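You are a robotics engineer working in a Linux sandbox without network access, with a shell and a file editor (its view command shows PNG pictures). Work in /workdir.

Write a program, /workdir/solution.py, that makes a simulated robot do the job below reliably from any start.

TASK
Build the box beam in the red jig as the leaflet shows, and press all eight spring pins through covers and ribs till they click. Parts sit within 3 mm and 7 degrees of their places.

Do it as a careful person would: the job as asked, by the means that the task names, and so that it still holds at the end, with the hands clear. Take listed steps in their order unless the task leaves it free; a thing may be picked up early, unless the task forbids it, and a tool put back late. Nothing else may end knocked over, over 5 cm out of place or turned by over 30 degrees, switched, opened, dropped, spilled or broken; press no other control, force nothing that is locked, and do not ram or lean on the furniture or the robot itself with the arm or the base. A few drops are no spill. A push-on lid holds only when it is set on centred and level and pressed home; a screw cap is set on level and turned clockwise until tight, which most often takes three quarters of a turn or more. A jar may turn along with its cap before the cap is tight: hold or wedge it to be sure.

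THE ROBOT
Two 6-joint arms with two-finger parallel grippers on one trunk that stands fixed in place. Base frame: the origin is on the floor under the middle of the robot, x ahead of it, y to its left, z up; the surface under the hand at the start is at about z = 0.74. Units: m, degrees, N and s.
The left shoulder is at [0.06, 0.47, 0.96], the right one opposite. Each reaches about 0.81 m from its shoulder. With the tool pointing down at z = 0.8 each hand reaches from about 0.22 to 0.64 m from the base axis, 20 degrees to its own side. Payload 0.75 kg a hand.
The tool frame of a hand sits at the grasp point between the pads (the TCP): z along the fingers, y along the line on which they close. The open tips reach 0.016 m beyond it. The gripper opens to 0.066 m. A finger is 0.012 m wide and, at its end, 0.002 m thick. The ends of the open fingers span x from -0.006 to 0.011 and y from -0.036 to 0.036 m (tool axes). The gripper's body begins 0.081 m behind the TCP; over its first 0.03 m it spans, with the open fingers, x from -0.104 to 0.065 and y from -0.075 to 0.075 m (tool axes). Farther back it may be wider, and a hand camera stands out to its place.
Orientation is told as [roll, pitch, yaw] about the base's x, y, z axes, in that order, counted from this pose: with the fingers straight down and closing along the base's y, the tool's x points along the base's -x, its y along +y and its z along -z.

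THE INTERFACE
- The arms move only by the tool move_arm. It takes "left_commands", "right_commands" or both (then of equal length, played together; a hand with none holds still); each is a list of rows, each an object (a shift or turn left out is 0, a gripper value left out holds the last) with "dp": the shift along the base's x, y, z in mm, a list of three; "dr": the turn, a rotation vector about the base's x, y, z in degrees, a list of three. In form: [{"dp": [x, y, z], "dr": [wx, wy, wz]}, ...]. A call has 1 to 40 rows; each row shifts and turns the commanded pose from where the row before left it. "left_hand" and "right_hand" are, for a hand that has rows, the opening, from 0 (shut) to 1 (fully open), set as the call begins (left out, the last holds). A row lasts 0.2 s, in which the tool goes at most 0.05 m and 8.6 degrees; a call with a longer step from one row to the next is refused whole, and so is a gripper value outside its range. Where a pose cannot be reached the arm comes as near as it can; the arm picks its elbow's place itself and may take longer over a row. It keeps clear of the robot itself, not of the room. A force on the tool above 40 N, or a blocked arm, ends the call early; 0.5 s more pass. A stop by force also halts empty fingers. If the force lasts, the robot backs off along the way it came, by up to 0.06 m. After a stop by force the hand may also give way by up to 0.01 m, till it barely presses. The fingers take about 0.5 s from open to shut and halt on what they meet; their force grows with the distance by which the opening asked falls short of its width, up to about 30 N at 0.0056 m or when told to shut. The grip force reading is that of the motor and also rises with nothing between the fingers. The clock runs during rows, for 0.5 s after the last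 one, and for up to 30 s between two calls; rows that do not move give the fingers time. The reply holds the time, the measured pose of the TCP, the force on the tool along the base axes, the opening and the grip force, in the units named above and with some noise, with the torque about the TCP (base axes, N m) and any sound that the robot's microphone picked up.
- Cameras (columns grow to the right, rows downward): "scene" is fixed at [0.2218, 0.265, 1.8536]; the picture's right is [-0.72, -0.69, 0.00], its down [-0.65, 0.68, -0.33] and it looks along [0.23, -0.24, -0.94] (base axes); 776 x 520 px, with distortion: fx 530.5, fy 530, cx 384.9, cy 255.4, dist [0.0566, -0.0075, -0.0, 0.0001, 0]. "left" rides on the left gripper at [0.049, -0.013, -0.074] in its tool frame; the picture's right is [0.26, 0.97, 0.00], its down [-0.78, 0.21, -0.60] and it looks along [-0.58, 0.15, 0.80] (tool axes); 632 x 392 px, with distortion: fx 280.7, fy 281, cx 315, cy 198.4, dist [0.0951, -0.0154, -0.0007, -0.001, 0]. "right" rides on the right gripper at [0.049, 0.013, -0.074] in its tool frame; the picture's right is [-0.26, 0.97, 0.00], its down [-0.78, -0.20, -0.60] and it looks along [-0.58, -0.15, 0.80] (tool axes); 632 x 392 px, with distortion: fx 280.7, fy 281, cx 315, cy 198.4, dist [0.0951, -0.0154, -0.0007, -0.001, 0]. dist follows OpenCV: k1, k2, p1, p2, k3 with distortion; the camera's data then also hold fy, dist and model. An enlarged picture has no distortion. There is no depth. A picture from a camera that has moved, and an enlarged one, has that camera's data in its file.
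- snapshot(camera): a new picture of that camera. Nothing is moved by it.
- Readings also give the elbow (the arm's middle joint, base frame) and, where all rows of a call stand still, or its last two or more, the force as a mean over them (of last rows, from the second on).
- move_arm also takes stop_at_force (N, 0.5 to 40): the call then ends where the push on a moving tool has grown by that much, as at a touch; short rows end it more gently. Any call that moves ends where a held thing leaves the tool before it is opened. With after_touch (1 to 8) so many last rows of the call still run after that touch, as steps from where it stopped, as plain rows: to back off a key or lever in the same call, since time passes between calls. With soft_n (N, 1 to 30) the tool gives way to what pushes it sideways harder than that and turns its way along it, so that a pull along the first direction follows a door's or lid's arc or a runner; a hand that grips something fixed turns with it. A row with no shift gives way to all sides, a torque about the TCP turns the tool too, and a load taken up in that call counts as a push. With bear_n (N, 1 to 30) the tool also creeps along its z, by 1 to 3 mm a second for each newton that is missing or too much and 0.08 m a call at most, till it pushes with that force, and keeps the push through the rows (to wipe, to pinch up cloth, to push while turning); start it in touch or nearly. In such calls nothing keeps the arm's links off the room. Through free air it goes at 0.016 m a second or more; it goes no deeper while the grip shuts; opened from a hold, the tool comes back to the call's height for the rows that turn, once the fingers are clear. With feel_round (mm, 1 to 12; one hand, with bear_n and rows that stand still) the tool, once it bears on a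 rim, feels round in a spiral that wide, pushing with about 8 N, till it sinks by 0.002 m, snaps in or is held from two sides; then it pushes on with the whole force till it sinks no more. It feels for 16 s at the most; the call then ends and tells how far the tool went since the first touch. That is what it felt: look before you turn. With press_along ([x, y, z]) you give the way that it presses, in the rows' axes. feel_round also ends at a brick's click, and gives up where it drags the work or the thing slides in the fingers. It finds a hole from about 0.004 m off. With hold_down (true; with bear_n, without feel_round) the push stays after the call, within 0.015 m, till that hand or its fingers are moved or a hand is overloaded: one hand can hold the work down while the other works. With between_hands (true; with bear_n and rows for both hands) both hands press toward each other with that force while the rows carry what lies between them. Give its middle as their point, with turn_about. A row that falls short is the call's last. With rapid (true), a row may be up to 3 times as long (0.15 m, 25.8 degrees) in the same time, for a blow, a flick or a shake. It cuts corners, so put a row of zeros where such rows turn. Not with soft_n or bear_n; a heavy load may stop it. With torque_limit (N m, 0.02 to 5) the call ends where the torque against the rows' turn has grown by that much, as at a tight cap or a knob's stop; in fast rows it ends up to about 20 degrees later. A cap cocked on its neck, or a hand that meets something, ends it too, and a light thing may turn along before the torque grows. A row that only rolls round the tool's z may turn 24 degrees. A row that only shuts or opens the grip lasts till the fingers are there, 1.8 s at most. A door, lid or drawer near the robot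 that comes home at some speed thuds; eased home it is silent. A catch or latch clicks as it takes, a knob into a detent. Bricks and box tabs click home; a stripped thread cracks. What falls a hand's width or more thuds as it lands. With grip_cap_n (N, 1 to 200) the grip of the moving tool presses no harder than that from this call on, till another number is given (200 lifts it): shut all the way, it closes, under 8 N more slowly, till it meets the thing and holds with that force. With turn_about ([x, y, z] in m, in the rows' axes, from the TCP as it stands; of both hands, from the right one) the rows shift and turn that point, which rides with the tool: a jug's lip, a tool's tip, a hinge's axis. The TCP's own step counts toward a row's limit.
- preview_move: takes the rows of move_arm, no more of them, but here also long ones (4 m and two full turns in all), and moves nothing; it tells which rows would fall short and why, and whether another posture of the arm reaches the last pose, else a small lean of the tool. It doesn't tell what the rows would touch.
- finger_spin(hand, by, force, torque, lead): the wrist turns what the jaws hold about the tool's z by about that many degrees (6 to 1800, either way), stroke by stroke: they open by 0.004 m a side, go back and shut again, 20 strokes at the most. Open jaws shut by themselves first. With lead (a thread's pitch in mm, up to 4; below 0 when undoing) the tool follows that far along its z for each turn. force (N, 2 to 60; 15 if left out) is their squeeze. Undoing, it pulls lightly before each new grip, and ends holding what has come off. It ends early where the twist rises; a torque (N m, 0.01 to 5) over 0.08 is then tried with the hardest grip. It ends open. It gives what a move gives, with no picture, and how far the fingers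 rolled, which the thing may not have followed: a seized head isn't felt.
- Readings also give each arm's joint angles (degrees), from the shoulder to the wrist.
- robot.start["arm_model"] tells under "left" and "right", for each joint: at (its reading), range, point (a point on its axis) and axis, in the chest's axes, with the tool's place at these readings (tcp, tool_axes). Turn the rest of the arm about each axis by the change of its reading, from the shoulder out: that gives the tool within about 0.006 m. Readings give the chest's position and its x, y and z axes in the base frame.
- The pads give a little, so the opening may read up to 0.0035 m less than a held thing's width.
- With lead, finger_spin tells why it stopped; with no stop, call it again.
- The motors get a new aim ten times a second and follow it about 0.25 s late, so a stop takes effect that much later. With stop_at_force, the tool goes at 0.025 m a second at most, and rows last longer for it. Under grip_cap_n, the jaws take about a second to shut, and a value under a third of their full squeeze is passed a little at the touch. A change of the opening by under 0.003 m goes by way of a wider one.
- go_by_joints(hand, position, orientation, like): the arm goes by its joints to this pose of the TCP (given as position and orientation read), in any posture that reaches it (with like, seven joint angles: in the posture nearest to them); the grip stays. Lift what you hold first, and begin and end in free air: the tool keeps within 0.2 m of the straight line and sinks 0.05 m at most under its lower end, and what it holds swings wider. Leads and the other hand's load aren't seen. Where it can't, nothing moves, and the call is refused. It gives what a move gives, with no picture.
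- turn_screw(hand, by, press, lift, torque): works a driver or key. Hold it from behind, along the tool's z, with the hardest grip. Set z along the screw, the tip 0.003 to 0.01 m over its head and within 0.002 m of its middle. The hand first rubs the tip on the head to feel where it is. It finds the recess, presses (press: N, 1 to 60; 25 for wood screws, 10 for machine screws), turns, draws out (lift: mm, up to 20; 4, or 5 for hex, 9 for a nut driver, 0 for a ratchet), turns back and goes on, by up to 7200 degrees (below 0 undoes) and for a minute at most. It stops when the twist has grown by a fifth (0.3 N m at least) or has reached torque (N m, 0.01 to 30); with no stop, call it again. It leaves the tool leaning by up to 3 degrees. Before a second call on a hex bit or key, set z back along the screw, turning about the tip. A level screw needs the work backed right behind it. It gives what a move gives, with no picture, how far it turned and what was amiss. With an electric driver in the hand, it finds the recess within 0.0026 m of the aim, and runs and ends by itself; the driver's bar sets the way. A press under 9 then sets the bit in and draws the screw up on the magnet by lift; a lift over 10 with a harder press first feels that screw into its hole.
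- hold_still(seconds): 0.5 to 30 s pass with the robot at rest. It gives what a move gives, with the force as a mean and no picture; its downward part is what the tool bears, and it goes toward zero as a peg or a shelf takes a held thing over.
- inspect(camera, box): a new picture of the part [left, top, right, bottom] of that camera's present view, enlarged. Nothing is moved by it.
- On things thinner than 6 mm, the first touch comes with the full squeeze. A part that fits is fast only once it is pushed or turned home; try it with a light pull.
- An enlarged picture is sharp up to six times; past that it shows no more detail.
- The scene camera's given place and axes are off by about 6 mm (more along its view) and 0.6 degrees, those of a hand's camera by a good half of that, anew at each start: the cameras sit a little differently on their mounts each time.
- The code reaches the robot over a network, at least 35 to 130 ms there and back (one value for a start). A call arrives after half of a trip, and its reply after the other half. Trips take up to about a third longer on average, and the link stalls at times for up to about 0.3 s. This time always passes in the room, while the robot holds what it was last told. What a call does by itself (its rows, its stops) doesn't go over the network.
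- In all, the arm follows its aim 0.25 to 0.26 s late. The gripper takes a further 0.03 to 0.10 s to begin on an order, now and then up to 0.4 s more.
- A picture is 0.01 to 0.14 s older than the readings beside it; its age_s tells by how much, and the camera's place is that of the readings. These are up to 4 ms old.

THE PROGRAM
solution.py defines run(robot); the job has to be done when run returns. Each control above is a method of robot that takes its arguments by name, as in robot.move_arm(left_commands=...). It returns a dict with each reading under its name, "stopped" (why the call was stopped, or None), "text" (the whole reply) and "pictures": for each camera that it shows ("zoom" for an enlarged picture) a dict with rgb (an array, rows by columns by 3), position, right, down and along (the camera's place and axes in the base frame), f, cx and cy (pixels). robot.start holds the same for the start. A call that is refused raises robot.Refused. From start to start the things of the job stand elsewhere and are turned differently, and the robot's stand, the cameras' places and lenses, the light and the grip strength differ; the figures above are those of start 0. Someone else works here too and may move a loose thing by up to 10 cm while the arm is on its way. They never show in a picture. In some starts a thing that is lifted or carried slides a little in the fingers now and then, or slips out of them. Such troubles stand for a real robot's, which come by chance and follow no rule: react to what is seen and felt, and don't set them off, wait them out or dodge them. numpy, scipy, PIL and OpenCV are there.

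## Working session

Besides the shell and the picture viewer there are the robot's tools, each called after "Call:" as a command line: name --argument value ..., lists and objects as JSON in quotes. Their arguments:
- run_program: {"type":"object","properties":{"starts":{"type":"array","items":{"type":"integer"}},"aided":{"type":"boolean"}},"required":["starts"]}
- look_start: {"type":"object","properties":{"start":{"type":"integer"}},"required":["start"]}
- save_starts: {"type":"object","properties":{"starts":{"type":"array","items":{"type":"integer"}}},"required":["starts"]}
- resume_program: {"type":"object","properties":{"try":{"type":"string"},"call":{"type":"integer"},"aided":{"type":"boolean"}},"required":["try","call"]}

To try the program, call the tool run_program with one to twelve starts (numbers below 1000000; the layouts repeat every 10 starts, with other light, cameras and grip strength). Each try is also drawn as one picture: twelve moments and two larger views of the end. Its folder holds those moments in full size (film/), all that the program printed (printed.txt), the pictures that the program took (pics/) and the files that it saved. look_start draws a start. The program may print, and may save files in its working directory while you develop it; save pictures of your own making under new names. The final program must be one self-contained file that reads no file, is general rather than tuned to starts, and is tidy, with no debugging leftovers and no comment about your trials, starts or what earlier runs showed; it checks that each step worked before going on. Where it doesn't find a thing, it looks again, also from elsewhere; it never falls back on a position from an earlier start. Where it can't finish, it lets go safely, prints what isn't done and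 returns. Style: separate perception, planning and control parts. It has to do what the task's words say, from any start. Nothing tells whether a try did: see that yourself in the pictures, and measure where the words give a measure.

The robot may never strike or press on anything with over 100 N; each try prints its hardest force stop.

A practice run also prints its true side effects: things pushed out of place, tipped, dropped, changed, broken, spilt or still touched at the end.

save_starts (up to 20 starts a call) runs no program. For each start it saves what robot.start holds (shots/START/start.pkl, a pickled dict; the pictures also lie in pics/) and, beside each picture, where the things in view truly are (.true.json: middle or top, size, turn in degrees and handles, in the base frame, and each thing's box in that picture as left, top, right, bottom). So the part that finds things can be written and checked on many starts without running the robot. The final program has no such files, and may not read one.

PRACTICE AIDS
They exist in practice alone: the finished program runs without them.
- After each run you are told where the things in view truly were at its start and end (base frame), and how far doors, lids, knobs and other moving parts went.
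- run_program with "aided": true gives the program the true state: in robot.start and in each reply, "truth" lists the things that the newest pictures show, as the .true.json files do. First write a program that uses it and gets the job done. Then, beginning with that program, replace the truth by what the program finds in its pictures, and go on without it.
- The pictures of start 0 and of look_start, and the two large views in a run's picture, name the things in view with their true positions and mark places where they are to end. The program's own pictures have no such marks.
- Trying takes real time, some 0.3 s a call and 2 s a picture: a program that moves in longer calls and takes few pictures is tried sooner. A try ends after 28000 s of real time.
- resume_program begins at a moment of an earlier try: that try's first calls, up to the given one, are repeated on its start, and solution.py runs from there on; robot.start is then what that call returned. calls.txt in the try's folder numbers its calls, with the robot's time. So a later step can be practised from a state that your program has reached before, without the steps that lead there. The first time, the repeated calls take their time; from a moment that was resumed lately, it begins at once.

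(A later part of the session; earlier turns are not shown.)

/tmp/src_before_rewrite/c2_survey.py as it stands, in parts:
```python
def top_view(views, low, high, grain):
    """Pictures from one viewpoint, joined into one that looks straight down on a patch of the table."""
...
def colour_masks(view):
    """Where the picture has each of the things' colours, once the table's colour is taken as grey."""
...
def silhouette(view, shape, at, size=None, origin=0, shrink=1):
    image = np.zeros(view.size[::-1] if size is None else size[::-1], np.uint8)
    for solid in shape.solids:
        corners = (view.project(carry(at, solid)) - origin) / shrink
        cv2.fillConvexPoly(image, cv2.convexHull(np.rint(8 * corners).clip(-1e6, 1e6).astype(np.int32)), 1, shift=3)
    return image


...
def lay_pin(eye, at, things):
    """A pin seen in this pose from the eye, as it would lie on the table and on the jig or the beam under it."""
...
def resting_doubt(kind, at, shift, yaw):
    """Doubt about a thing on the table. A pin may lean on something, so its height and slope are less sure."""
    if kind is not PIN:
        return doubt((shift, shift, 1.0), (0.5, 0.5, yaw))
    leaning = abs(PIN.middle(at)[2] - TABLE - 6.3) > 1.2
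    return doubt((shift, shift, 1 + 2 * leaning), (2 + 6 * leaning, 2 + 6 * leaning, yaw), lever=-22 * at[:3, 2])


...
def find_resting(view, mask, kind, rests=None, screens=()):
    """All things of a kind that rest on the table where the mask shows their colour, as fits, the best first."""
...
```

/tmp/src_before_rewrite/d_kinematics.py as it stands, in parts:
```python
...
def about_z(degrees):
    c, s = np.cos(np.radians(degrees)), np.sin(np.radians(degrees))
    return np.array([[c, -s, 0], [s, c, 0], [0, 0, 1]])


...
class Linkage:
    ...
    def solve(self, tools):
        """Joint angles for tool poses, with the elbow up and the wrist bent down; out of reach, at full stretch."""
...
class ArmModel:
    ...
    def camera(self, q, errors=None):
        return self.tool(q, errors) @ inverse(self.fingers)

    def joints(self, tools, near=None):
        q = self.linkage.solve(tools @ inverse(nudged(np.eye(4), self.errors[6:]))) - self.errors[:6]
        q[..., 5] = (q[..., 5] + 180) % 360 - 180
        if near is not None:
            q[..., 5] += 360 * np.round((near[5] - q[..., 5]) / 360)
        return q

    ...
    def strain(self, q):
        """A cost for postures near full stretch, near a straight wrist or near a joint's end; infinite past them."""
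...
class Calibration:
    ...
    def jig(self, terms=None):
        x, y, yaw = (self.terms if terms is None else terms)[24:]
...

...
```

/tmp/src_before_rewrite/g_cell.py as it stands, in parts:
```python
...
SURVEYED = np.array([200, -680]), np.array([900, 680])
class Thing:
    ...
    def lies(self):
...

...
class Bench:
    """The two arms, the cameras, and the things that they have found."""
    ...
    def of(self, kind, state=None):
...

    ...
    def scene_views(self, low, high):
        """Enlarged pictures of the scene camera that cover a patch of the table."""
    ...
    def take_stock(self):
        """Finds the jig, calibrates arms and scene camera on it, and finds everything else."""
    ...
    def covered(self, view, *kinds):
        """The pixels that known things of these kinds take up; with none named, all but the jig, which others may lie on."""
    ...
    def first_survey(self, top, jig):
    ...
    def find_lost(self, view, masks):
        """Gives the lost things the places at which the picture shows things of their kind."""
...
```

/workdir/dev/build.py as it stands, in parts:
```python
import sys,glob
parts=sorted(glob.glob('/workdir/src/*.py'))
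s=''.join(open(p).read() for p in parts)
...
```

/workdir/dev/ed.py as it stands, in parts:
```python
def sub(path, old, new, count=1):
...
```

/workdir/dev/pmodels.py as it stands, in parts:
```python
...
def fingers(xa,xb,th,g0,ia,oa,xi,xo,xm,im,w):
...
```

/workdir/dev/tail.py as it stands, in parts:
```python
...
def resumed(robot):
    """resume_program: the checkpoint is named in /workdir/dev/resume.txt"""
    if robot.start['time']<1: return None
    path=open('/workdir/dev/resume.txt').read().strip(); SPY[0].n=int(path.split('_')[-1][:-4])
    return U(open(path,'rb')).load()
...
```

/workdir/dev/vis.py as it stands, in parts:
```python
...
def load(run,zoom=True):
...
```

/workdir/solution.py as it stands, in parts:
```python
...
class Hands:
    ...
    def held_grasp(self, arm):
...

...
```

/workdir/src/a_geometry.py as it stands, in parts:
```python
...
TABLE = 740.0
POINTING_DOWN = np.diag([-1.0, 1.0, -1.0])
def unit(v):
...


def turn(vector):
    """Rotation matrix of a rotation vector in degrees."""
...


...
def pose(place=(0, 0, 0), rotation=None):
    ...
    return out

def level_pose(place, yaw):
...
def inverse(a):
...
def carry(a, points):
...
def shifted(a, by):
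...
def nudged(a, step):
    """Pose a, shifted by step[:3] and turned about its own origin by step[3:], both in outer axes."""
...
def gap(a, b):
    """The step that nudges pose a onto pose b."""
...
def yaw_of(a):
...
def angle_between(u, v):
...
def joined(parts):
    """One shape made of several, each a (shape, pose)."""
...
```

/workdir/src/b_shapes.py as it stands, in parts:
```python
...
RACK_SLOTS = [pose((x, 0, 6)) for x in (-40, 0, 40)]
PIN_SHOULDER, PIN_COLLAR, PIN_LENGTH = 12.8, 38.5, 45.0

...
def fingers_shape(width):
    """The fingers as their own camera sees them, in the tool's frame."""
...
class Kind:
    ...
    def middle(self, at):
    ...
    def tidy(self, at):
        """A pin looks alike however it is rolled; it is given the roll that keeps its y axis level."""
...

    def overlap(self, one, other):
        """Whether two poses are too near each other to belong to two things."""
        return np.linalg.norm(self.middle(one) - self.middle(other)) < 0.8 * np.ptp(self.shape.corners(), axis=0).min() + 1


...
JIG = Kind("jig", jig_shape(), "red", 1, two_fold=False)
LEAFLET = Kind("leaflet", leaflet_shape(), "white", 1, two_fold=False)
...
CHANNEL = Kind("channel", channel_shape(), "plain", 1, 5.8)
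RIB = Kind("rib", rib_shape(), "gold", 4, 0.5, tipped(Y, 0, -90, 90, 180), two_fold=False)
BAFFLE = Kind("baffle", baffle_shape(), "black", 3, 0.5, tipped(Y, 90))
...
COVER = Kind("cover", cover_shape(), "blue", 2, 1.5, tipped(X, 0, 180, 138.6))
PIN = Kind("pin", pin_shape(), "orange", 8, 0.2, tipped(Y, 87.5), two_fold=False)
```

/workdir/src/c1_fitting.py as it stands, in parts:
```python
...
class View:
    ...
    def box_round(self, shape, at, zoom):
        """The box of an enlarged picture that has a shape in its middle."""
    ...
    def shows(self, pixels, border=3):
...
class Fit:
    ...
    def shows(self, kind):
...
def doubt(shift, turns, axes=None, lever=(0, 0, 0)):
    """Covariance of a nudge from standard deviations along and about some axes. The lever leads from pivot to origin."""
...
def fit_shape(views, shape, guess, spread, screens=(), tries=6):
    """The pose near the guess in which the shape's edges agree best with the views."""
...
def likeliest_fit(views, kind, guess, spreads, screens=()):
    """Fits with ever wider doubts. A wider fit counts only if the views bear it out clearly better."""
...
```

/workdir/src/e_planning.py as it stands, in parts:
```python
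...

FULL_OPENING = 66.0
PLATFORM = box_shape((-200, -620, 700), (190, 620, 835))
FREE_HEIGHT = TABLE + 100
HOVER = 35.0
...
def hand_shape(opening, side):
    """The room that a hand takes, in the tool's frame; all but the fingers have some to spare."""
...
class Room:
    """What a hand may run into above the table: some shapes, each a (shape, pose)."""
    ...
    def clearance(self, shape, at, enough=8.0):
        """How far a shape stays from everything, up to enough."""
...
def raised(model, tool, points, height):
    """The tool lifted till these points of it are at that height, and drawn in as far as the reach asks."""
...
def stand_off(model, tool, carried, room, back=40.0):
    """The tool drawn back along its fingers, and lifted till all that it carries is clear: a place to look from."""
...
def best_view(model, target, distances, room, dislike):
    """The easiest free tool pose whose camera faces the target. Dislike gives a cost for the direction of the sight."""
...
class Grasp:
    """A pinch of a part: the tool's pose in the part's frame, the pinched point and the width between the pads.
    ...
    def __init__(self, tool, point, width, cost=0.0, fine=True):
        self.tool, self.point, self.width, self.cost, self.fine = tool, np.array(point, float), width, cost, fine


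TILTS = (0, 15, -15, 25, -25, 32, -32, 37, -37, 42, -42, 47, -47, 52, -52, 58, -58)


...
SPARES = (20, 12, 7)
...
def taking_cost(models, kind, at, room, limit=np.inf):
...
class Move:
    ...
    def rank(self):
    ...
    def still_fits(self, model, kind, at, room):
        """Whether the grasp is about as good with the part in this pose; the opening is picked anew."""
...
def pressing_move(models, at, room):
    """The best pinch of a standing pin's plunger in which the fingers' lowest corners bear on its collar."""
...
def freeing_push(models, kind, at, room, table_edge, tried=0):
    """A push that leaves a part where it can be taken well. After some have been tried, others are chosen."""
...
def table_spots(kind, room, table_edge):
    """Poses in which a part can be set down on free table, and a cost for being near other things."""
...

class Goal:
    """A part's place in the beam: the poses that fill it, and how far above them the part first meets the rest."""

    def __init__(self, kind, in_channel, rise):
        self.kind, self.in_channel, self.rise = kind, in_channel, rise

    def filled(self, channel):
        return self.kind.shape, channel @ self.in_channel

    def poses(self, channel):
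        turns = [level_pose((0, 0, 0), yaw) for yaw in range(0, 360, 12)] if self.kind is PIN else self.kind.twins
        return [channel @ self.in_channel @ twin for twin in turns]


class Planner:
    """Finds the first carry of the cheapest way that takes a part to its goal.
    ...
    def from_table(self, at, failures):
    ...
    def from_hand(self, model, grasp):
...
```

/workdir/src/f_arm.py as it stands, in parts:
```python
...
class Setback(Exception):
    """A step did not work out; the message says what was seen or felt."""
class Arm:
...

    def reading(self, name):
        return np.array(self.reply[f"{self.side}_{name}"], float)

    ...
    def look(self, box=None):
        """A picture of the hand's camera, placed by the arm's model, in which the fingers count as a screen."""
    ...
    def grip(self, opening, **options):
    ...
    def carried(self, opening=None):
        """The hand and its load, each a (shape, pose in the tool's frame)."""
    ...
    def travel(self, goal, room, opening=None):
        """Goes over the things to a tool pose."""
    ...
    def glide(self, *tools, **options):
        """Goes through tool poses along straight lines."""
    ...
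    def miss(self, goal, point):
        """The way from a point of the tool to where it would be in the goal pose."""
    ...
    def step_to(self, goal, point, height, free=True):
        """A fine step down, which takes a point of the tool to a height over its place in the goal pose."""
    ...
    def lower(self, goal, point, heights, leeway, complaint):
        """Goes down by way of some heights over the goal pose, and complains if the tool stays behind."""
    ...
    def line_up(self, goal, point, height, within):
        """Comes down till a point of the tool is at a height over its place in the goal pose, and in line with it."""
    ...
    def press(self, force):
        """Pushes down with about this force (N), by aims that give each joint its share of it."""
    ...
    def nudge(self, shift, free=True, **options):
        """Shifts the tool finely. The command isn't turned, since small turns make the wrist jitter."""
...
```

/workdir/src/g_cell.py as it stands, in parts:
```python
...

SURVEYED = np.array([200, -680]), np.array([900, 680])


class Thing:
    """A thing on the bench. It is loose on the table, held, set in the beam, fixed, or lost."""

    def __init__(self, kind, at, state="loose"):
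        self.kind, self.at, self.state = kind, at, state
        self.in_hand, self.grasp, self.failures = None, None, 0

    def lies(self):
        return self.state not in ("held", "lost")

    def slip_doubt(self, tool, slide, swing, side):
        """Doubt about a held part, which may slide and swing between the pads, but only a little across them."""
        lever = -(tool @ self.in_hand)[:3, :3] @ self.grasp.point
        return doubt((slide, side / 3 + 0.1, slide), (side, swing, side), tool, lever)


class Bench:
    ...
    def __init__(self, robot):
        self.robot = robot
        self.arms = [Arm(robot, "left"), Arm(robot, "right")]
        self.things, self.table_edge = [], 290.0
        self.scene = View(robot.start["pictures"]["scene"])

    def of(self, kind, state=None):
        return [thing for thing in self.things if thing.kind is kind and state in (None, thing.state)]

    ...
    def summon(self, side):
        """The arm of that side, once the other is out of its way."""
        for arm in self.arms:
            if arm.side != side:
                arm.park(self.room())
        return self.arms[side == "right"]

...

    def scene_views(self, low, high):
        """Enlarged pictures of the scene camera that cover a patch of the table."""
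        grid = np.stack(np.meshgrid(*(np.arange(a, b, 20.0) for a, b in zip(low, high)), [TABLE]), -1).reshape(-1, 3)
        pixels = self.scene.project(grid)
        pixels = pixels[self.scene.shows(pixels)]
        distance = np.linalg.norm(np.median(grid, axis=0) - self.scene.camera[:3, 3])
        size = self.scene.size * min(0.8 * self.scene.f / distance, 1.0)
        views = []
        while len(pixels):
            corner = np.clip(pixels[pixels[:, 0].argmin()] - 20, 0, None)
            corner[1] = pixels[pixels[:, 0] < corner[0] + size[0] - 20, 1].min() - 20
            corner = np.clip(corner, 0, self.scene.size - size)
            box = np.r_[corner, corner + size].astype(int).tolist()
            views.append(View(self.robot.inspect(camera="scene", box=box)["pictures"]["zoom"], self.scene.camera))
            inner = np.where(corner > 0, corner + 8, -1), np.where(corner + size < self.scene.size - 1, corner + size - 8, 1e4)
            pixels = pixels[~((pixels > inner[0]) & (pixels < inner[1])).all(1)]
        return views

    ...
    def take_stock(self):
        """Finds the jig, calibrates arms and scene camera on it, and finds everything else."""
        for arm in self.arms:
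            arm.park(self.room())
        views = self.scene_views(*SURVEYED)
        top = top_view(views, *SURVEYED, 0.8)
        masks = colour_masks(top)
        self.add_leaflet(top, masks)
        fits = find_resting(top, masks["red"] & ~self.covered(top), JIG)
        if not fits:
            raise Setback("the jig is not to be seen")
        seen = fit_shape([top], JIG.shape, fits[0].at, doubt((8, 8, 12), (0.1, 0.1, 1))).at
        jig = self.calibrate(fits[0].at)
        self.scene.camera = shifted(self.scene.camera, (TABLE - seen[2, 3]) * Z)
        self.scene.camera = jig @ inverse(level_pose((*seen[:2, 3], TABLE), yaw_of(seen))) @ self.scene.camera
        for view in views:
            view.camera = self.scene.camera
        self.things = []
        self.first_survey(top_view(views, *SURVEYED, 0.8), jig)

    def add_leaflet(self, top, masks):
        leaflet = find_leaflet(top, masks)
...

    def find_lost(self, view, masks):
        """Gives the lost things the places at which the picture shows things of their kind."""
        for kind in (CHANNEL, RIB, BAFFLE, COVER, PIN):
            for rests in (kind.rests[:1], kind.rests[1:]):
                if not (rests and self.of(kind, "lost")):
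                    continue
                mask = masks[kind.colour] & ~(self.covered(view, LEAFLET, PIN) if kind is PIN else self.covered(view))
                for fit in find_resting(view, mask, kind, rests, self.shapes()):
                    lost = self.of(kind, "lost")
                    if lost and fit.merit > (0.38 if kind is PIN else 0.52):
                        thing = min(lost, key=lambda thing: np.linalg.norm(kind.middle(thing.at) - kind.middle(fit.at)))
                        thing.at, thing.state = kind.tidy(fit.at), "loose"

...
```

```bash
cd /workdir && python3 - <<'EOF'
import sys; sys.path.insert(0,'/workdir/dev')
from ed import sub
p='src/g_cell.py'
sub(p,'''SURVEYED = np.array([200, -680]), np.array([900, 680])
''','''SURVEYED = np.array([200, -680]), np.array([900, 680])
SEARCHED = [np.array([x, side * y, TABLE]) for side in (-1, 1) for x, y in ((400, 110), (650, 110), (720, 350), (560, 520), (400, 350))]
''')
sub(p,'''    """A thing on the bench. It is loose on the table, held, set in the beam, fixed, or lost."""
''','''    """A thing on the bench. It is loose on the table, held, set in the beam, perched on the beam, fixed, or lost."""
''')
sub(p,'''        self.things, self.table_edge = [], 290.0
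''','''        self.things, self.table_edge, self.refuted = [], 290.0, []
''')
s=open('/workdir/'+p).read()
a=s.index('    def of(self, kind'); b=s.index('    def scene_views')
s=s[:a]+'''    def of(self, kind, *states):
        """The things of a kind, or of any if it is None, that are in one of the states, or in any if none is named."""
        return [thing for thing in self.things if kind in (None, thing.kind) and thing.state in (states or (thing.state,))]

    def shapes(self, *left_out):
        return [(thing.kind.shape, thing.at) for thing in self.things if thing not in left_out and thing.lies()]

    def obstacles(self, *left_out):
        return self.shapes(*left_out) + [(PLATFORM, np.eye(4))]

    def room(self, *left_out):
        return Room(self.obstacles(*left_out))

    def other(self, arm):
        return self.arms[arm is self.arms[0]]

    def room_for(self, arm):
        other = self.other(arm)
        return Room(self.obstacles() + [(shape, other.tool @ at) for shape, at in other.carried()])

    def park(self, *arms):
        for arm in arms:
            arm.park(self.room_for(arm))

    def summon(self, side):
        """The arm of that side, once the other is out of its way."""
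        arm = self.arms[side == "right"]
        self.park(self.other(arm))
        return arm

    def look_at(self, target, slope, earlier_views=()):
        """A hand's picture of a place from about that many degrees above the table, and from a new side if it can be."""
        sights = [unit(target - view.camera[:3, 3]) for view in earlier_views]

        def dislike(sight):
            return ((90 - angle_between(sight, -Z) - slope) / 20) ** 2 + sum(max(4 - angle_between(sight, s) / 10, 0) for s in sights)

        for arm in sorted(self.arms, key=lambda arm: np.linalg.norm(target - arm.linkage.shoulder) + 250 * arm.parked):
            tool = best_view(arm.model, target, (170, 230, 310), self.room(), dislike)
            if tool is not None:
                self.summon(arm.side).travel(tool, self.room(), FULL_OPENING)
                return arm.look()
        return None

    def recognise(self, view, thing):
        """Takes the pose of a thing that lies about from a hand's picture; tells whether it was there."""
        kind, screens = thing.kind, self.shapes(thing)
        guesses = [thing.at]
        if thing.state == "perched":
            fit = likeliest_fit([view], kind, thing.at, [doubt(1, 1.5), doubt(3, 6)], screens)
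        else:
            if kind is PIN:
                guesses.append(lay_pin(view.camera[:3, 3], thing.at @ pose((0, 0, 51), turn(180 * X)), screens))
            elif kind is RIB:
                guesses.append(nudged(thing.at, np.r_[0, 0, 0, 180 * Z]))
            fit = max((fit_shape([view], kind.shape, guess, resting_doubt(kind, guess, 4, 7), screens) for guess in guesses),
                      key=lambda fit: fit.merit)
        if fit.shows(kind):
            thing.at = kind.tidy(fit.at)
        return fit.shows(kind)

    def seen_place(self, view, place):
        """Where a pose in the beam lies for this picture's arm, going by the jig and by what is built."""
        marks = [thing for thing in self.of(JIG) + self.of(None, "set") if thing.kind is not PIN]
        screens = [(thing.kind.shape, thing.at) for thing in self.of(None, "held", "loose", "perched") + self.of(PIN, "set")]
        beam = joined([(thing.kind.shape, inverse(place) @ thing.at) for thing in marks])
        fit = fit_shape([view], beam, place, doubt(1.5, 0.3), screens)
        return fit.at if fit.shows(JIG) else place

    def true_up(self, view, place):
        """The view, with its camera moved so that the beam round that place is seen where it is."""
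        view.camera = place @ inverse(self.seen_place(view, place)) @ view.camera
        return view

'''+s[b:]
a=s.index('    def find_lost')
s=s[:a]+'''    def find_lost(self, view, masks, refuted=()):
        """Gives the lost things the places at which the picture shows things of their kind, but for refuted ones."""
        for kind in (CHANNEL, RIB, BAFFLE, COVER, PIN):
            for rests in (kind.rests[:1], kind.rests[1:]):
                if not (rests and self.of(kind, "lost")):
                    continue
                mask = masks[kind.colour] & ~(self.covered(view, LEAFLET, PIN) if kind is PIN else self.covered(view))
                for fit in find_resting(view, mask, kind, rests, self.shapes()):
                    lost = self.of(kind, "lost")
                    taken = [at for other, at in refuted if other is kind] + [thing.at for thing in self.of(kind) if thing.lies()]
                    if lost and fit.merit > (0.38 if kind is PIN else 0.52) and not any(kind.overlap(fit.at, at) for at in taken):
                        thing = min(lost, key=lambda thing: np.linalg.norm(kind.middle(thing.at) - kind.middle(fit.at)))
                        thing.at, thing.state = kind.tidy(fit.at), "loose"

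    def survey(self):
        """Finds the loose things anew, but for the baffles, which stand nearly edge-on to the scene camera."""
        self.park(*self.arms)
        top = top_view(self.scene_views(*SURVEYED), *SURVEYED, 0.8)
        for thing in self.of(None, "loose"):
            if thing.kind is not BAFFLE:
                thing.state = "lost"
        self.find_lost(top, colour_masks(top), self.refuted)
        self.search()

    def search(self):
        """Looks for the lost things with the hands' cameras: where they were last seen, then all over the table."""
        traces = [thing.kind.middle(thing.at) for thing in self.of(None, "lost") if thing.at[2, 3] > TABLE - 10]
        for place in traces + SEARCHED:
            if not self.of(None, "lost"):
                return
            view = self.look_at(np.r_[place[:2], TABLE], 70)
            if view is None:
                continue
            for thing in self.of(BAFFLE, "lost"):
                if thing.at[2, 3] < TABLE + 10 and self.recognise(view, thing):
                    thing.state = "loose"
            top = top_view([view], place[:2] - 200, place[:2] + 200, 0.8)
            top.screens = view.screens
            top.seen &= cv2.dilate(silhouette(top, *view.screens[0]), np.ones((15, 15))) == 0
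            self.find_lost(top, colour_masks(top))
'''
s=s.replace('''            arm.park(self.room())
        return calibration.jig()''','''            self.park(arm)
        return calibration.jig()''').replace('''        for arm in self.arms:
            arm.park(self.room())
        views = self.scene_views''','''        self.park(*self.arms)
        views = self.scene_views''').replace('''        self.first_survey(top_view(views, *SURVEYED, 0.8), jig)
''','''        self.first_survey(top_view(views, *SURVEYED, 0.8), jig)
        self.search()
''')
open('/workdir/'+p,'w').write(s)
EOF
cat > src/h_skills.py <<'EOF'


# ======================================================================================
# CONTROL: handling the parts
# ======================================================================================

FINGERTIPS = np.array([2.5, 0, 16])
PIN_PROBES = [np.zeros(3)] + [radius * about_z(angle)[:, 0] for radius, angles in
                              ((2.2, (0, 180, 60, 240, 120, 300)), (3.8, (30, 210, 90, 270, 150, 330))) for angle in angles]
PIN_PRESSES = (4, 8, 11, 14, 17, 20, 24)


class Hands:
    """Picks parts up, passes them on, sets them down and builds them in. A step that fails raises a Setback."""

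    def __init__(self, bench):
        self.bench = bench

    def visit(self, thing, side, approach, opening):
        """Brings a hand near a part that lies about, and takes a close look. Gives the arm and how far the part was off."""
        bench, arm, before = self.bench, self.bench.summon(side), thing.at
        lookout = stand_off(arm.model, shifted(thing.at @ approach, 10 * Z), arm.carried(opening), bench.room())
        arm.travel(lookout, bench.room(), opening)
        if not bench.recognise(arm.look(), thing):
            thing.state = "lost"
            bench.refuted.append((thing.kind, thing.at))
            raise Setback(f"the {thing.kind.name} is not where it was")
        return arm, gap(before, thing.at)

    def pick_up(self, thing, move):
        """Takes a part. Leaves it if a close look shows that the planned grasp won't do."""
        arm, surprise = self.visit(thing, move.side, move.approach, move.opening)
        if np.linalg.norm(surprise[3:]) > 30 or not move.still_fits(arm.model, thing.kind, thing.at, self.bench.room(thing)):
            return
        tool = thing.at @ move.approach
        arm.glide(shifted(tool, HOVER * Z), shifted(tool, 11 * Z), opening=move.opening)
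        arm.lower(tool, FINGERTIPS, (4, 0), 3, f"the fingers don't get down beside the {thing.kind.name}")
        self.close_on(arm, thing, move.grasp)
        arm.glide(shifted(arm.tool, HOVER * Z))
        self.check_hold(arm, arm.look())

    def push(self, thing, push):
        """Slides a part over the table with the shut fingers."""
        arm, surprise = self.visit(thing, push.side, push.approach, 30)
        if np.linalg.norm(surprise) > 8:
            return
        tool = thing.at @ push.approach
        arm.glide(shifted(tool, HOVER * Z), shifted(tool, 11 * Z), opening=0)
        arm.lower(tool, FINGERTIPS, (4, 0), 3, f"the fingers don't get down beside the {thing.kind.name}")
        arm.glide(shifted(tool, push.way), free=False)
        arm.glide(shifted(arm.tool, HOVER * Z - 4 * unit(push.way)), free=False)
        thing.at = push.outcome
        self.bench.survey()

    def close_on(self, arm, thing, grasp):
        """Shuts the fingers on a part, which turns and shifts it to lie square between them."""
        opening, in_hand = arm.opening, inverse(arm.tool) @ thing.at
        arm.grip(0)
        width = arm.width
        if not grasp.matches(width):
            arm.grip(opening)
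            raise Setback(f"the fingers shut to {width:.0f} mm on the {thing.kind.name}")
        closing, pinched = in_hand[:3, :3] @ grasp.tool[:3, 1], carry(in_hand, grasp.point)
        square = turn(unit(np.cross(closing, Y)) * angle_between(closing, Y))
        thing.in_hand = pose(pinched * [1, 0, 1], square) @ shifted(in_hand, -pinched)
        arm.load, thing.state, thing.grasp = thing, "held", grasp

    def check_hold(self, arm, view):
        """Sees how the part sits in the fingers now."""
        thing = arm.load
        spreads = [thing.slip_doubt(arm.tool, *slip) for slip in ((0.6, 0.8, 0.6), (3, 6, 2), (8, 25, 4))]
        screens = [(other.kind.shape, other.at) for other in self.bench.of(None, "set")]
        fit = likeliest_fit([view], thing.kind, arm.tool @ thing.in_hand, spreads, screens)
        if not (fit.shows(thing.kind) and arm.holds_something()):
            raise Setback(f"the {thing.kind.name} is not seen in the fingers")
        thing.at, thing.in_hand = fit.at, inverse(arm.tool) @ fit.at

    def let_go(self, arm, state):
        """Opens the fingers as far as there is room, and lifts the hand off the part."""
        thing, room = arm.load, self.bench.room()
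        thing.at, thing.state, arm.load = arm.tool @ thing.in_hand, state, None
        openings = [min(thing.grasp.width + spare, FULL_OPENING) for spare in SPARES + (4,)]
        roomy = [opening for opening in openings if all(
            room.clearance(hand_shape(opening, arm.side), shifted(arm.tool, rise * Z), 2) > 1.5 for rise in (0, 10, 24))]
        arm.grip((roomy + openings[-1:])[0])
        self.withdraw(arm)

    def withdraw(self, arm):
        above = raised(arm.model, shifted(arm.tool, HOVER * Z), np.zeros((1, 3)), 0)
        arm.glide(above, stand_off(arm.model, above, arm.carried(), self.bench.room(), 25))

    def set_down(self, arm, destination):
        """Puts the held part on the table. Keeps it if it turns out to have slipped far."""
        thing, before = arm.load, arm.load.in_hand
        arm.travel(shifted(destination @ inverse(thing.in_hand), HOVER * Z), self.bench.room())
        self.check_hold(arm, arm.look())
        if np.linalg.norm(gap(before, thing.in_hand)) > 6:
            return
        tool, point = destination @ inverse(thing.in_hand), thing.kind.middle(thing.in_hand)
        arm.glide(shifted(tool, 22 * Z), shifted(tool, 9 * Z))
        arm.step_to(tool, point, 3)
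        arm.step_to(tool, point, -1, free=False)
        self.let_go(arm, "loose")
        thing.at = shifted(destination, (thing.kind.middle(thing.at) - thing.kind.middle(destination)) * [1, 1, 0])
        thing.failures = 0

    def discard(self, arm):
        """Lowers a part onto free table, however it sits in the fingers, and lets it go."""
        tool = dropping_tool(arm.model, arm.load.kind, self.bench.room(), self.bench.table_edge)
        arm.travel(shifted(tool, 75 * Z), self.bench.room())
        for height in range(66, 0, -7):
            arm.step_to(tool, FINGERTIPS, height, free=False)
            if arm.height(tool, FINGERTIPS) > height + 3.5:
                break
        self.let_go(arm, "lost")

    def back_off(self, arm):
        """After a setback: lifts the hand clear, and sees whether it still holds its part."""
        if arm.load and not arm.holds_something():
            arm.load.at, arm.load.state, arm.load = arm.tool @ arm.load.in_hand, "lost", None
        arm.glide(raised(arm.model, arm.tool, np.zeros((1, 3)), arm.tool[2, 3] + 45), free=False)
        if arm.load:
            try:
                self.check_hold(arm, arm.look())
            except Setback:
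                self.discard(arm)

    def hand_over(self, giver, move):
        """Holds the part out; the other hand looks at it, comes along its fingers and takes it."""
        bench, thing, taker = self.bench, giver.load, self.bench.other(giver)
        giver.travel(move.destination @ inverse(thing.in_hand), bench.room())
        self.check_hold(giver, giver.look())
        tool, opening = thing.at @ move.taker.approach, min(thing.grasp.width + 16, FULL_OPENING)
        taker.travel(shifted(tool, -90 * tool[:3, 2]), bench.room_for(taker), move.taker.opening)
        try:
            taker.glide(shifted(tool, -45 * tool[:3, 2]))
            fit = fit_shape([taker.look()], thing.kind.shape, thing.at, doubt(3, 1), [(fingers_shape(giver.width), giver.tool)])
            if fit.support < 0.35:
                raise Setback(f"the {taker.side} hand doesn't see the {thing.kind.name} that is held out")
            thing.at, tool = fit.at, fit.at @ move.taker.approach
            taker.glide(shifted(tool, -25 * tool[:3, 2]), tool)
            taker.nudge(taker.miss(tool, 16 * Z))
            self.close_on(taker, thing, move.taker.grasp)
            giver.load = None
            giver.grip(opening)
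        finally:
            idle = taker if giver.load else giver
            idle.glide(shifted(idle.tool, -90 * idle.tool[:3, 2]))
            bench.park(idle)
        self.check_hold(taker, taker.look())

    def look_across(self, holder, destination):
        """The other hand looks at a part that is held over its place, from a side that the holder's camera lacks.

        Gives the pose to aim at, which makes up for what the holder's camera has got wrong.
        """
        bench, thing, other = self.bench, holder.load, self.bench.other(holder)
        tool = best_view(other.model, thing.kind.middle(thing.at), (240, 300, 380), bench.room_for(other),
                         lambda sight: 5 * (1 - abs(sight @ holder.tool[:3, 1])))
        if tool is None:
            return destination
        other.travel(tool, bench.room_for(other), FULL_OPENING)
        view = bench.true_up(other.look(), destination)
        close = other.look(view.box_round(thing.kind.shape, thing.at, 3))
        close.camera = view.camera
        bench.park(other)
        slip, sight = thing.slip_doubt(holder.tool, 4, 8, 1.0), np.r_[unit(thing.at[:3, 3] - close.camera[:3, 3]), 0, 0, 0]
        spread = slip + doubt(0.6, 0.3) + 9 * np.outer(sight, sight)
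        fit = fit_shape([close], thing.kind.shape, thing.at, spread, [(fingers_shape(holder.width), holder.tool)])
        if not fit.shows(thing.kind):
            return destination
        return destination @ inverse(nudged(thing.at, slip @ np.linalg.solve(spread, gap(thing.at, fit.at)))) @ thing.at

    def aim_at(self, arm, aim):
        """Looks at the held part and at the beam; gives a pose in the beam as this arm has to aim at it."""
        view = arm.look()
        self.check_hold(arm, view)
        return self.bench.seen_place(view, aim)

    def build_in(self, arm, goal, destination):
        """Puts the held part in its place. Keeps it if it turns out to have slipped far."""
        bench, thing, before = self.bench, arm.load, arm.load.in_hand
        above = shifted(destination @ inverse(thing.in_hand), (goal.rise + 10) * Z)
        arm.travel(stand_off(arm.model, above, arm.carried(), bench.room(), 25), bench.room())
        place = self.aim_at(arm, destination)
        if np.linalg.norm(gap(before, thing.in_hand)) > 6:
            return
        aim = destination
        if thing.kind is BAFFLE or thing.kind is not CHANNEL and thing.failures % 2:
            aim = self.look_across(arm, destination)
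        {COVER: self.slip_in, PIN: self.plug_in}.get(thing.kind, self.lower_in)(arm, goal, place @ inverse(destination) @ aim, aim)
        self.let_go(arm, "perched")
        self.check_set(arm, thing, destination)

    def lower_in(self, arm, goal, place, aim):
        """Lowers a channel, rib or baffle between its guides, which take it the last bit of the way."""
        thing = arm.load
        arm.line_up(place @ inverse(thing.in_hand), thing.in_hand[:3, 3], goal.rise + 3, 3.0 if thing.kind is CHANNEL else 1.0)
        tool, foot = self.aim_at(arm, aim) @ inverse(thing.in_hand), thing.in_hand[:3, 3]
        heights, leeway = ((13, 10), 11.5) if thing.kind is CHANNEL else ((36, 19, 8), 8)
        arm.lower(tool, foot, heights, 4, f"the {thing.kind.name} is held up")
        arm.lower(tool, foot, [0], leeway, f"the {thing.kind.name} is held up")

    def slip_in(self, arm, goal, place, aim):
        """A cover has no lead-in. It goes in askew and leans on the middle baffle, then on the near wall."""
        thing = arm.load
        inward = unit(aim[:3, 0] * [1, 1, 0]) * np.sign((self.bench.of(JIG)[0].at - aim)[:3, 3] @ aim[:3, 0])
        near = unit(aim[:3, 1] * [1, 1, 0]) * -np.sign(aim[0, 1])

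        def askew(along, aside, pitch, roll):
            step = np.r_[along * inward + aside * near, np.cross(Z, pitch * inward + roll * near)]
            return nudged(place, step) @ inverse(thing.in_hand)

        arm.line_up(askew(-3, -2, 5, 6), thing.in_hand[:3, 3], 41, 1.5)
        place, foot = self.aim_at(arm, aim), thing.in_hand[:3, 3]
        arm.lower(askew(-3, -2, 5, 6), foot, (34, 28), 3, "the cover doesn't get past the middle baffle")
        arm.lower(askew(0.8, -2, 5, 6), foot, (26, 18), 3, "the cover doesn't get past the end baffle")
        arm.glide(shifted(askew(0, -2, 0, 6), 13 * Z), free=False)
        place, foot = self.aim_at(arm, aim), thing.in_hand[:3, 3]
        arm.lower(askew(0, -2, 0, 6), foot, (10, 6), 2, "the cover doesn't get past the near wall")
        arm.lower(askew(0, 3, 0, 6), foot, (4.5, 2.5), 3, "the cover doesn't get down on the ribs")

    def plug_in(self, arm, goal, place, aim):
        """Probes for the hole with the pin's tip, then presses the pin in."""
        thing, surface = arm.load, goal.rise
        arm.line_up(place @ inverse(thing.in_hand), thing.in_hand[:3, 3], goal.rise + 4, 0.8)
        tool, tip = self.aim_at(arm, aim) @ inverse(thing.in_hand), thing.in_hand[:3, 3]
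        for offset in PIN_PROBES[:7 + 6 * (thing.failures > 1)]:
            probe = shifted(tool, offset)
            if offset.any():
                arm.line_up(probe, tip, goal.rise + 4, 0.8)
            arm.step_to(probe, tip, goal.rise + 1)
            arm.step_to(probe, tip, goal.rise - 3, free=False)
            arm.press(PIN_PRESSES[0])
            surface = max(surface, arm.height(probe, tip))
            if arm.height(probe, tip) < surface - 2.7:
                return self.press_in(arm, probe, tip)
        raise Setback("the pin doesn't find its hole")

    def press_in(self, arm, home, point):
        """Bears down on a pin ever harder, till it snaps or a point of the tool has passed its place in the home pose."""
        arm.sounds.clear()
        for force in PIN_PRESSES[1:]:
            arm.press(force)
            if "snap" in arm.sounds or arm.height(home, point) < -2:
                break
        arm.press(0)

    def press_home(self, thing, destination):
        """Pinches the plunger of a pin that stands in its hole, and bears down on its collar."""
        bench = self.bench
        move = pressing_move([arm.model for arm in bench.arms], destination, bench.room(thing))
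        if move is None:
            raise Setback("no hand gets at the standing pin")
        arm, standing = bench.summon(move.side), thing.at[2, 3] - destination[2, 3]
        above = shifted(destination @ move.approach, (standing + 10) * Z)
        arm.travel(stand_off(arm.model, above, arm.carried(move.opening), bench.room(), 25), bench.room(), move.opening)
        home, point = bench.seen_place(arm.look(), destination) @ move.approach, carry(inverse(move.approach), move.grasp.point)
        arm.line_up(home, point, standing + 10, 1.2)
        arm.lower(home, point, (standing + 5, standing + 1.5), 3, "the fingers don't get down beside the plunger")
        arm.grip(0)
        try:
            self.press_in(arm, home, point)
        finally:
            arm.grip(move.opening)
        self.withdraw(arm)
        self.check_set(arm, thing, destination)

    def check_set(self, arm, thing, destination):
        """Looks from two sides, or three if in doubt, whether a part that was let go sits in its place."""
        bench, kind = self.bench, thing.kind
        snapped = kind is PIN and "snap" in arm.sounds
        views = [] if snapped else [bench.true_up(arm.look(), destination)]
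        for _ in range(0 if snapped else 2):
            view = bench.look_at(kind.middle(destination), 45, views)
            views += [bench.true_up(view, destination)] if view else []
            fit = likeliest_fit(views, kind, destination, [doubt(0.6, 0.8), doubt(3, 5), doubt(8, 15)], bench.shapes(thing))
            if fit.shows(kind) and kind.agree(fit.at, destination):
                break
        if snapped or fit.shows(kind) and kind.agree(fit.at, destination):
            thing.at, thing.state = fit.at if kind is CHANNEL else destination, "set"
        elif fit.shows(kind):
            thing.at = fit.at
            raise Setback(f"the {kind.name} isn't home")
        else:
            thing.state = "lost"
            raise Setback(f"the {kind.name} is not seen in its place")
EOF
cat > src/i_job.py <<'EOF'


# ======================================================================================
# THE JOB
# ======================================================================================

GOALS = ([Goal(CHANNEL, np.eye(4), 13)]
         + [Goal(RIB, level_pose((x, 0, 2), yaw), 44) for x, yaw in ((33, 0), (95, 180), (-33, 180), (-95, 0))]
         + [Goal(BAFFLE, pose((x, 0, 2)), 44) for x in (128, 0, -128)]
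         + [Goal(COVER, pose((x, 0, 40)), 28) for x in (64, -64)]
         + [Goal(PIN, pose((half * x, y, 30.3)), 11.7) for half in (1, -1) for y in (-16.5, 16.5) for x in (94, 34)])
STEPS_PER_GOAL = 40


class Job:
    """Fills the goals in the leaflet's order. Each step is chosen afresh from what is known of the bench."""

    def __init__(self, robot):
        self.bench = Bench(robot)
        self.hands, self.models = Hands(self.bench), [arm.model for arm in self.bench.arms]
        self.at_hand = None

    def open_goals(self):
        return GOALS[len(self.bench.of(None, "set")):]

    def channel(self):
        """The channel's pose in the jig, which leaves it a little play."""
        seat = shifted(self.bench.of(JIG)[0].at, 10 * Z)
        for placed in self.bench.of(CHANNEL, "set"):
            at = max((placed.at @ twin for twin in CHANNEL.twins), key=lambda at: at[:3, 0] @ seat[:3, 0])
            return nudged(seat, np.clip(gap(seat, at), -CHANNEL_PLAY, CHANNEL_PLAY))
        return seat

    def goals_before(self, thing):
        return list(itertools.takewhile(lambda goal: goal.kind is not thing.kind, self.open_goals()))

    def planner(self, thing):
        earlier = self.goals_before(thing)
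        return Planner(self.models, self.open_goals()[len(earlier)], earlier, self.channel(),
                       self.bench.obstacles(thing), self.bench.table_edge)

    def must_move(self, thing):
        """Whether a part whose turn hasn't come is in the way, or would be hard to get at once the beam has grown."""
        bench, channel = self.bench, self.channel()
        shape, at = self.open_goals()[0].filled(channel)
        if thing.state == "perched" or Room([(thing.kind.shape, thing.at)]).clearance(shape, at, 2) < 2:
            return True
        built = [(other.kind.shape, other.at) for other in bench.of(None, "fixed", "set")]
        later = Room(built + [goal.filled(channel) for goal in self.goals_before(thing)])
        if thing.kind is BAFFLE or thing.failures > 5 or taking_cost(self.models, thing.kind, thing.at, later, 5) < 5:
            return False
        later_cost = min(taking_cost(self.models, thing.kind, thing.at, later), 20)
        return taking_cost(self.models, thing.kind, thing.at, bench.room(thing), later_cost - 2) < later_cost - 2

    def take(self, things):
        """Picks up the easiest of these parts. If none can be taken, or all have failed often, one is pushed free."""
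        moves = [(self.planner(thing).from_table(thing.at, thing.failures), thing) for thing in things]
        move, self.at_hand = min(moves, key=lambda pair: pair[0].rank() + 2 * pair[1].failures if pair[0] else 99 + pair[1].failures)
        thing = self.at_hand
        if thing.state == "loose" and (move is None or thing.failures % 4 == 3):
            push = freeing_push(self.models, thing.kind, thing.at, self.bench.room(thing), self.bench.table_edge, thing.failures)
            if push:
                thing.failures += 1
                return self.hands.push(thing, push)
        if move is None:
            raise Setback(f"no hand gets at the {thing.kind.name}")
        self.hands.pick_up(thing, move)

    def deliver(self, arm):
        """Takes a held part to its goal, to the other hand, or to a better place on the table."""
        thing = self.at_hand = arm.load
        planner = self.planner(thing)
        move = planner.from_hand(arm.model, thing.held_grasp())
        if move is None:
            self.hands.discard(arm)
            self.bench.survey()
        elif move.final:
            self.hands.build_in(arm, planner.goal, move.destination)
        elif move.taker:
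            self.hands.hand_over(arm, move)
        else:
            self.hands.set_down(arm, move.destination)

    def advance(self):
        """Takes the next step toward the first open goal."""
        bench, goal = self.bench, self.open_goals()[0]
        home = goal.poses(self.channel())[0]
        for arm in bench.arms:
            if arm.load:
                return self.deliver(arm)
        for thing in bench.of(PIN, "perched"):
            if goal.kind is PIN and stands_in_hole(thing.at, home) and thing.failures % 4 < 3:
                self.at_hand = thing
                return self.hands.press_home(thing, home)
        for thing in bench.of(None, "perched", "loose"):
            if thing.kind is not goal.kind and self.must_move(thing):
                return self.take([thing])
        things = bench.of(goal.kind, "perched") or bench.of(goal.kind, "loose")
        if not things:
            raise Setback(f"no {goal.kind.name} is to be seen")
        self.take(things)

    def recover(self):
        """After a setback: gets the hands clear, and looks over the table again unless a part is still held."""
        if self.at_hand:
            self.at_hand.failures += 1
        for arm in self.bench.arms:
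            if not arm.parked:
                self.hands.back_off(arm)
        if not self.bench.of(None, "held"):
            self.bench.survey()

    def fill(self, goal):
        """Works at a goal; tells whether it got filled."""
        step = self.advance
        for _ in range(STEPS_PER_GOAL):
            try:
                step()
                step = self.advance
            except Setback as setback:
                print(setback)
                step = self.recover
            if goal not in self.open_goals():
                return True
        return False

    def leave(self):
        """Lays down whatever is held, and takes the hands away."""
        for arm in self.bench.arms:
            if arm.load:
                self.hands.back_off(arm)
            if arm.load:
                self.hands.discard(arm)
        self.bench.park(*self.bench.arms)


def run(robot):
    job = Job(robot)
    try:
        job.bench.take_stock()
        for goal in GOALS:
            if not job.fill(goal):
                break
        job.leave()
    except Setback as setback:
        print(setback)
    missing = [goal.kind.name for goal in job.open_goals()]
    print("Not done: " + ", ".join(missing) if missing else "The beam is built and all eight pins are home.")
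EOF
python3 - <<'EOF'
import sys; sys.path.insert(0,'/workdir/dev')
from ed import sub
sub('src/b_shapes.py','''    def overlap(self, one, other):
''','''    def agree(self, one, other):
        """Whether two poses are the same but for the play that a part has in its place."""
        corners = self.shape.corners() * ([0, 0, 1] if isinstance(self.shape, TurnedShape) else 1)
        return bool((np.abs(carry(one, corners) - carry(other, corners)) < [3.5, 3.5, 2.0]).all())

    def overlap(self, one, other):
''')
sub('src/b_shapes.py','''PIN_SHOULDER, PIN_COLLAR, PIN_LENGTH''','''CHANNEL_PLAY = np.array([0.6, 0.6, 0, 0, 0, 0.25])
PIN_SHOULDER, PIN_COLLAR, PIN_LENGTH''')
sub('src/e_planning.py','''        self.tool, self.point, self.width, self.cost, self.fine = tool, np.array(point, float), width, cost, fine
''','''        self.tool, self.point, self.width, self.cost, self.fine = tool, np.array(point, float), width, cost, fine

    def matches(self, width):
        return max(self.width - 4, EMPTY_WIDTH) < width < self.width + 3
''')
sub('src/e_planning.py','FULL_OPENING = 66.0\n','FULL_OPENING, EMPTY_WIDTH = 66.0, 0.45\n')
sub('src/e_planning.py','''class Goal:
''','''def dropping_tool(model, kind, room, table_edge):
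    """The hand pointing down, with its fingertips just over the freest part of the table that it reaches with ease."""
    poses, costs = table_spots(kind, room, table_edge)
    tools = [pose(np.r_[at[:2, 3], TABLE + 17], about_z(yaw_of(at)) @ POINTING_DOWN) for at in poses]
    return tools[np.argmin(costs + model.strain(model.joints(np.array([shifted(tool, 40 * Z) for tool in tools]))))]


def stands_in_hole(at, home):
    return np.linalg.norm((at - home)[:2, 3]) < 3 and at[2, 3] - home[2, 3] < 11 and angle_between(at[:3, 2], Z) < 12


class Goal:
''')
sub('src/f_arm.py','''    def reading(self, name):
''','''    def holds_something(self):
        return self.width > EMPTY_WIDTH

    def reading(self, name):
''')
sub('src/g_cell.py','''    def slip_doubt(self''','''    def held_grasp(self):
        return Grasp(inverse(self.in_hand), self.grasp.point, self.grasp.width, 0, self.grasp.fine)

    def slip_doubt(self''')
EOF
python3 dev/build.py
```

```text
2454 lines
```

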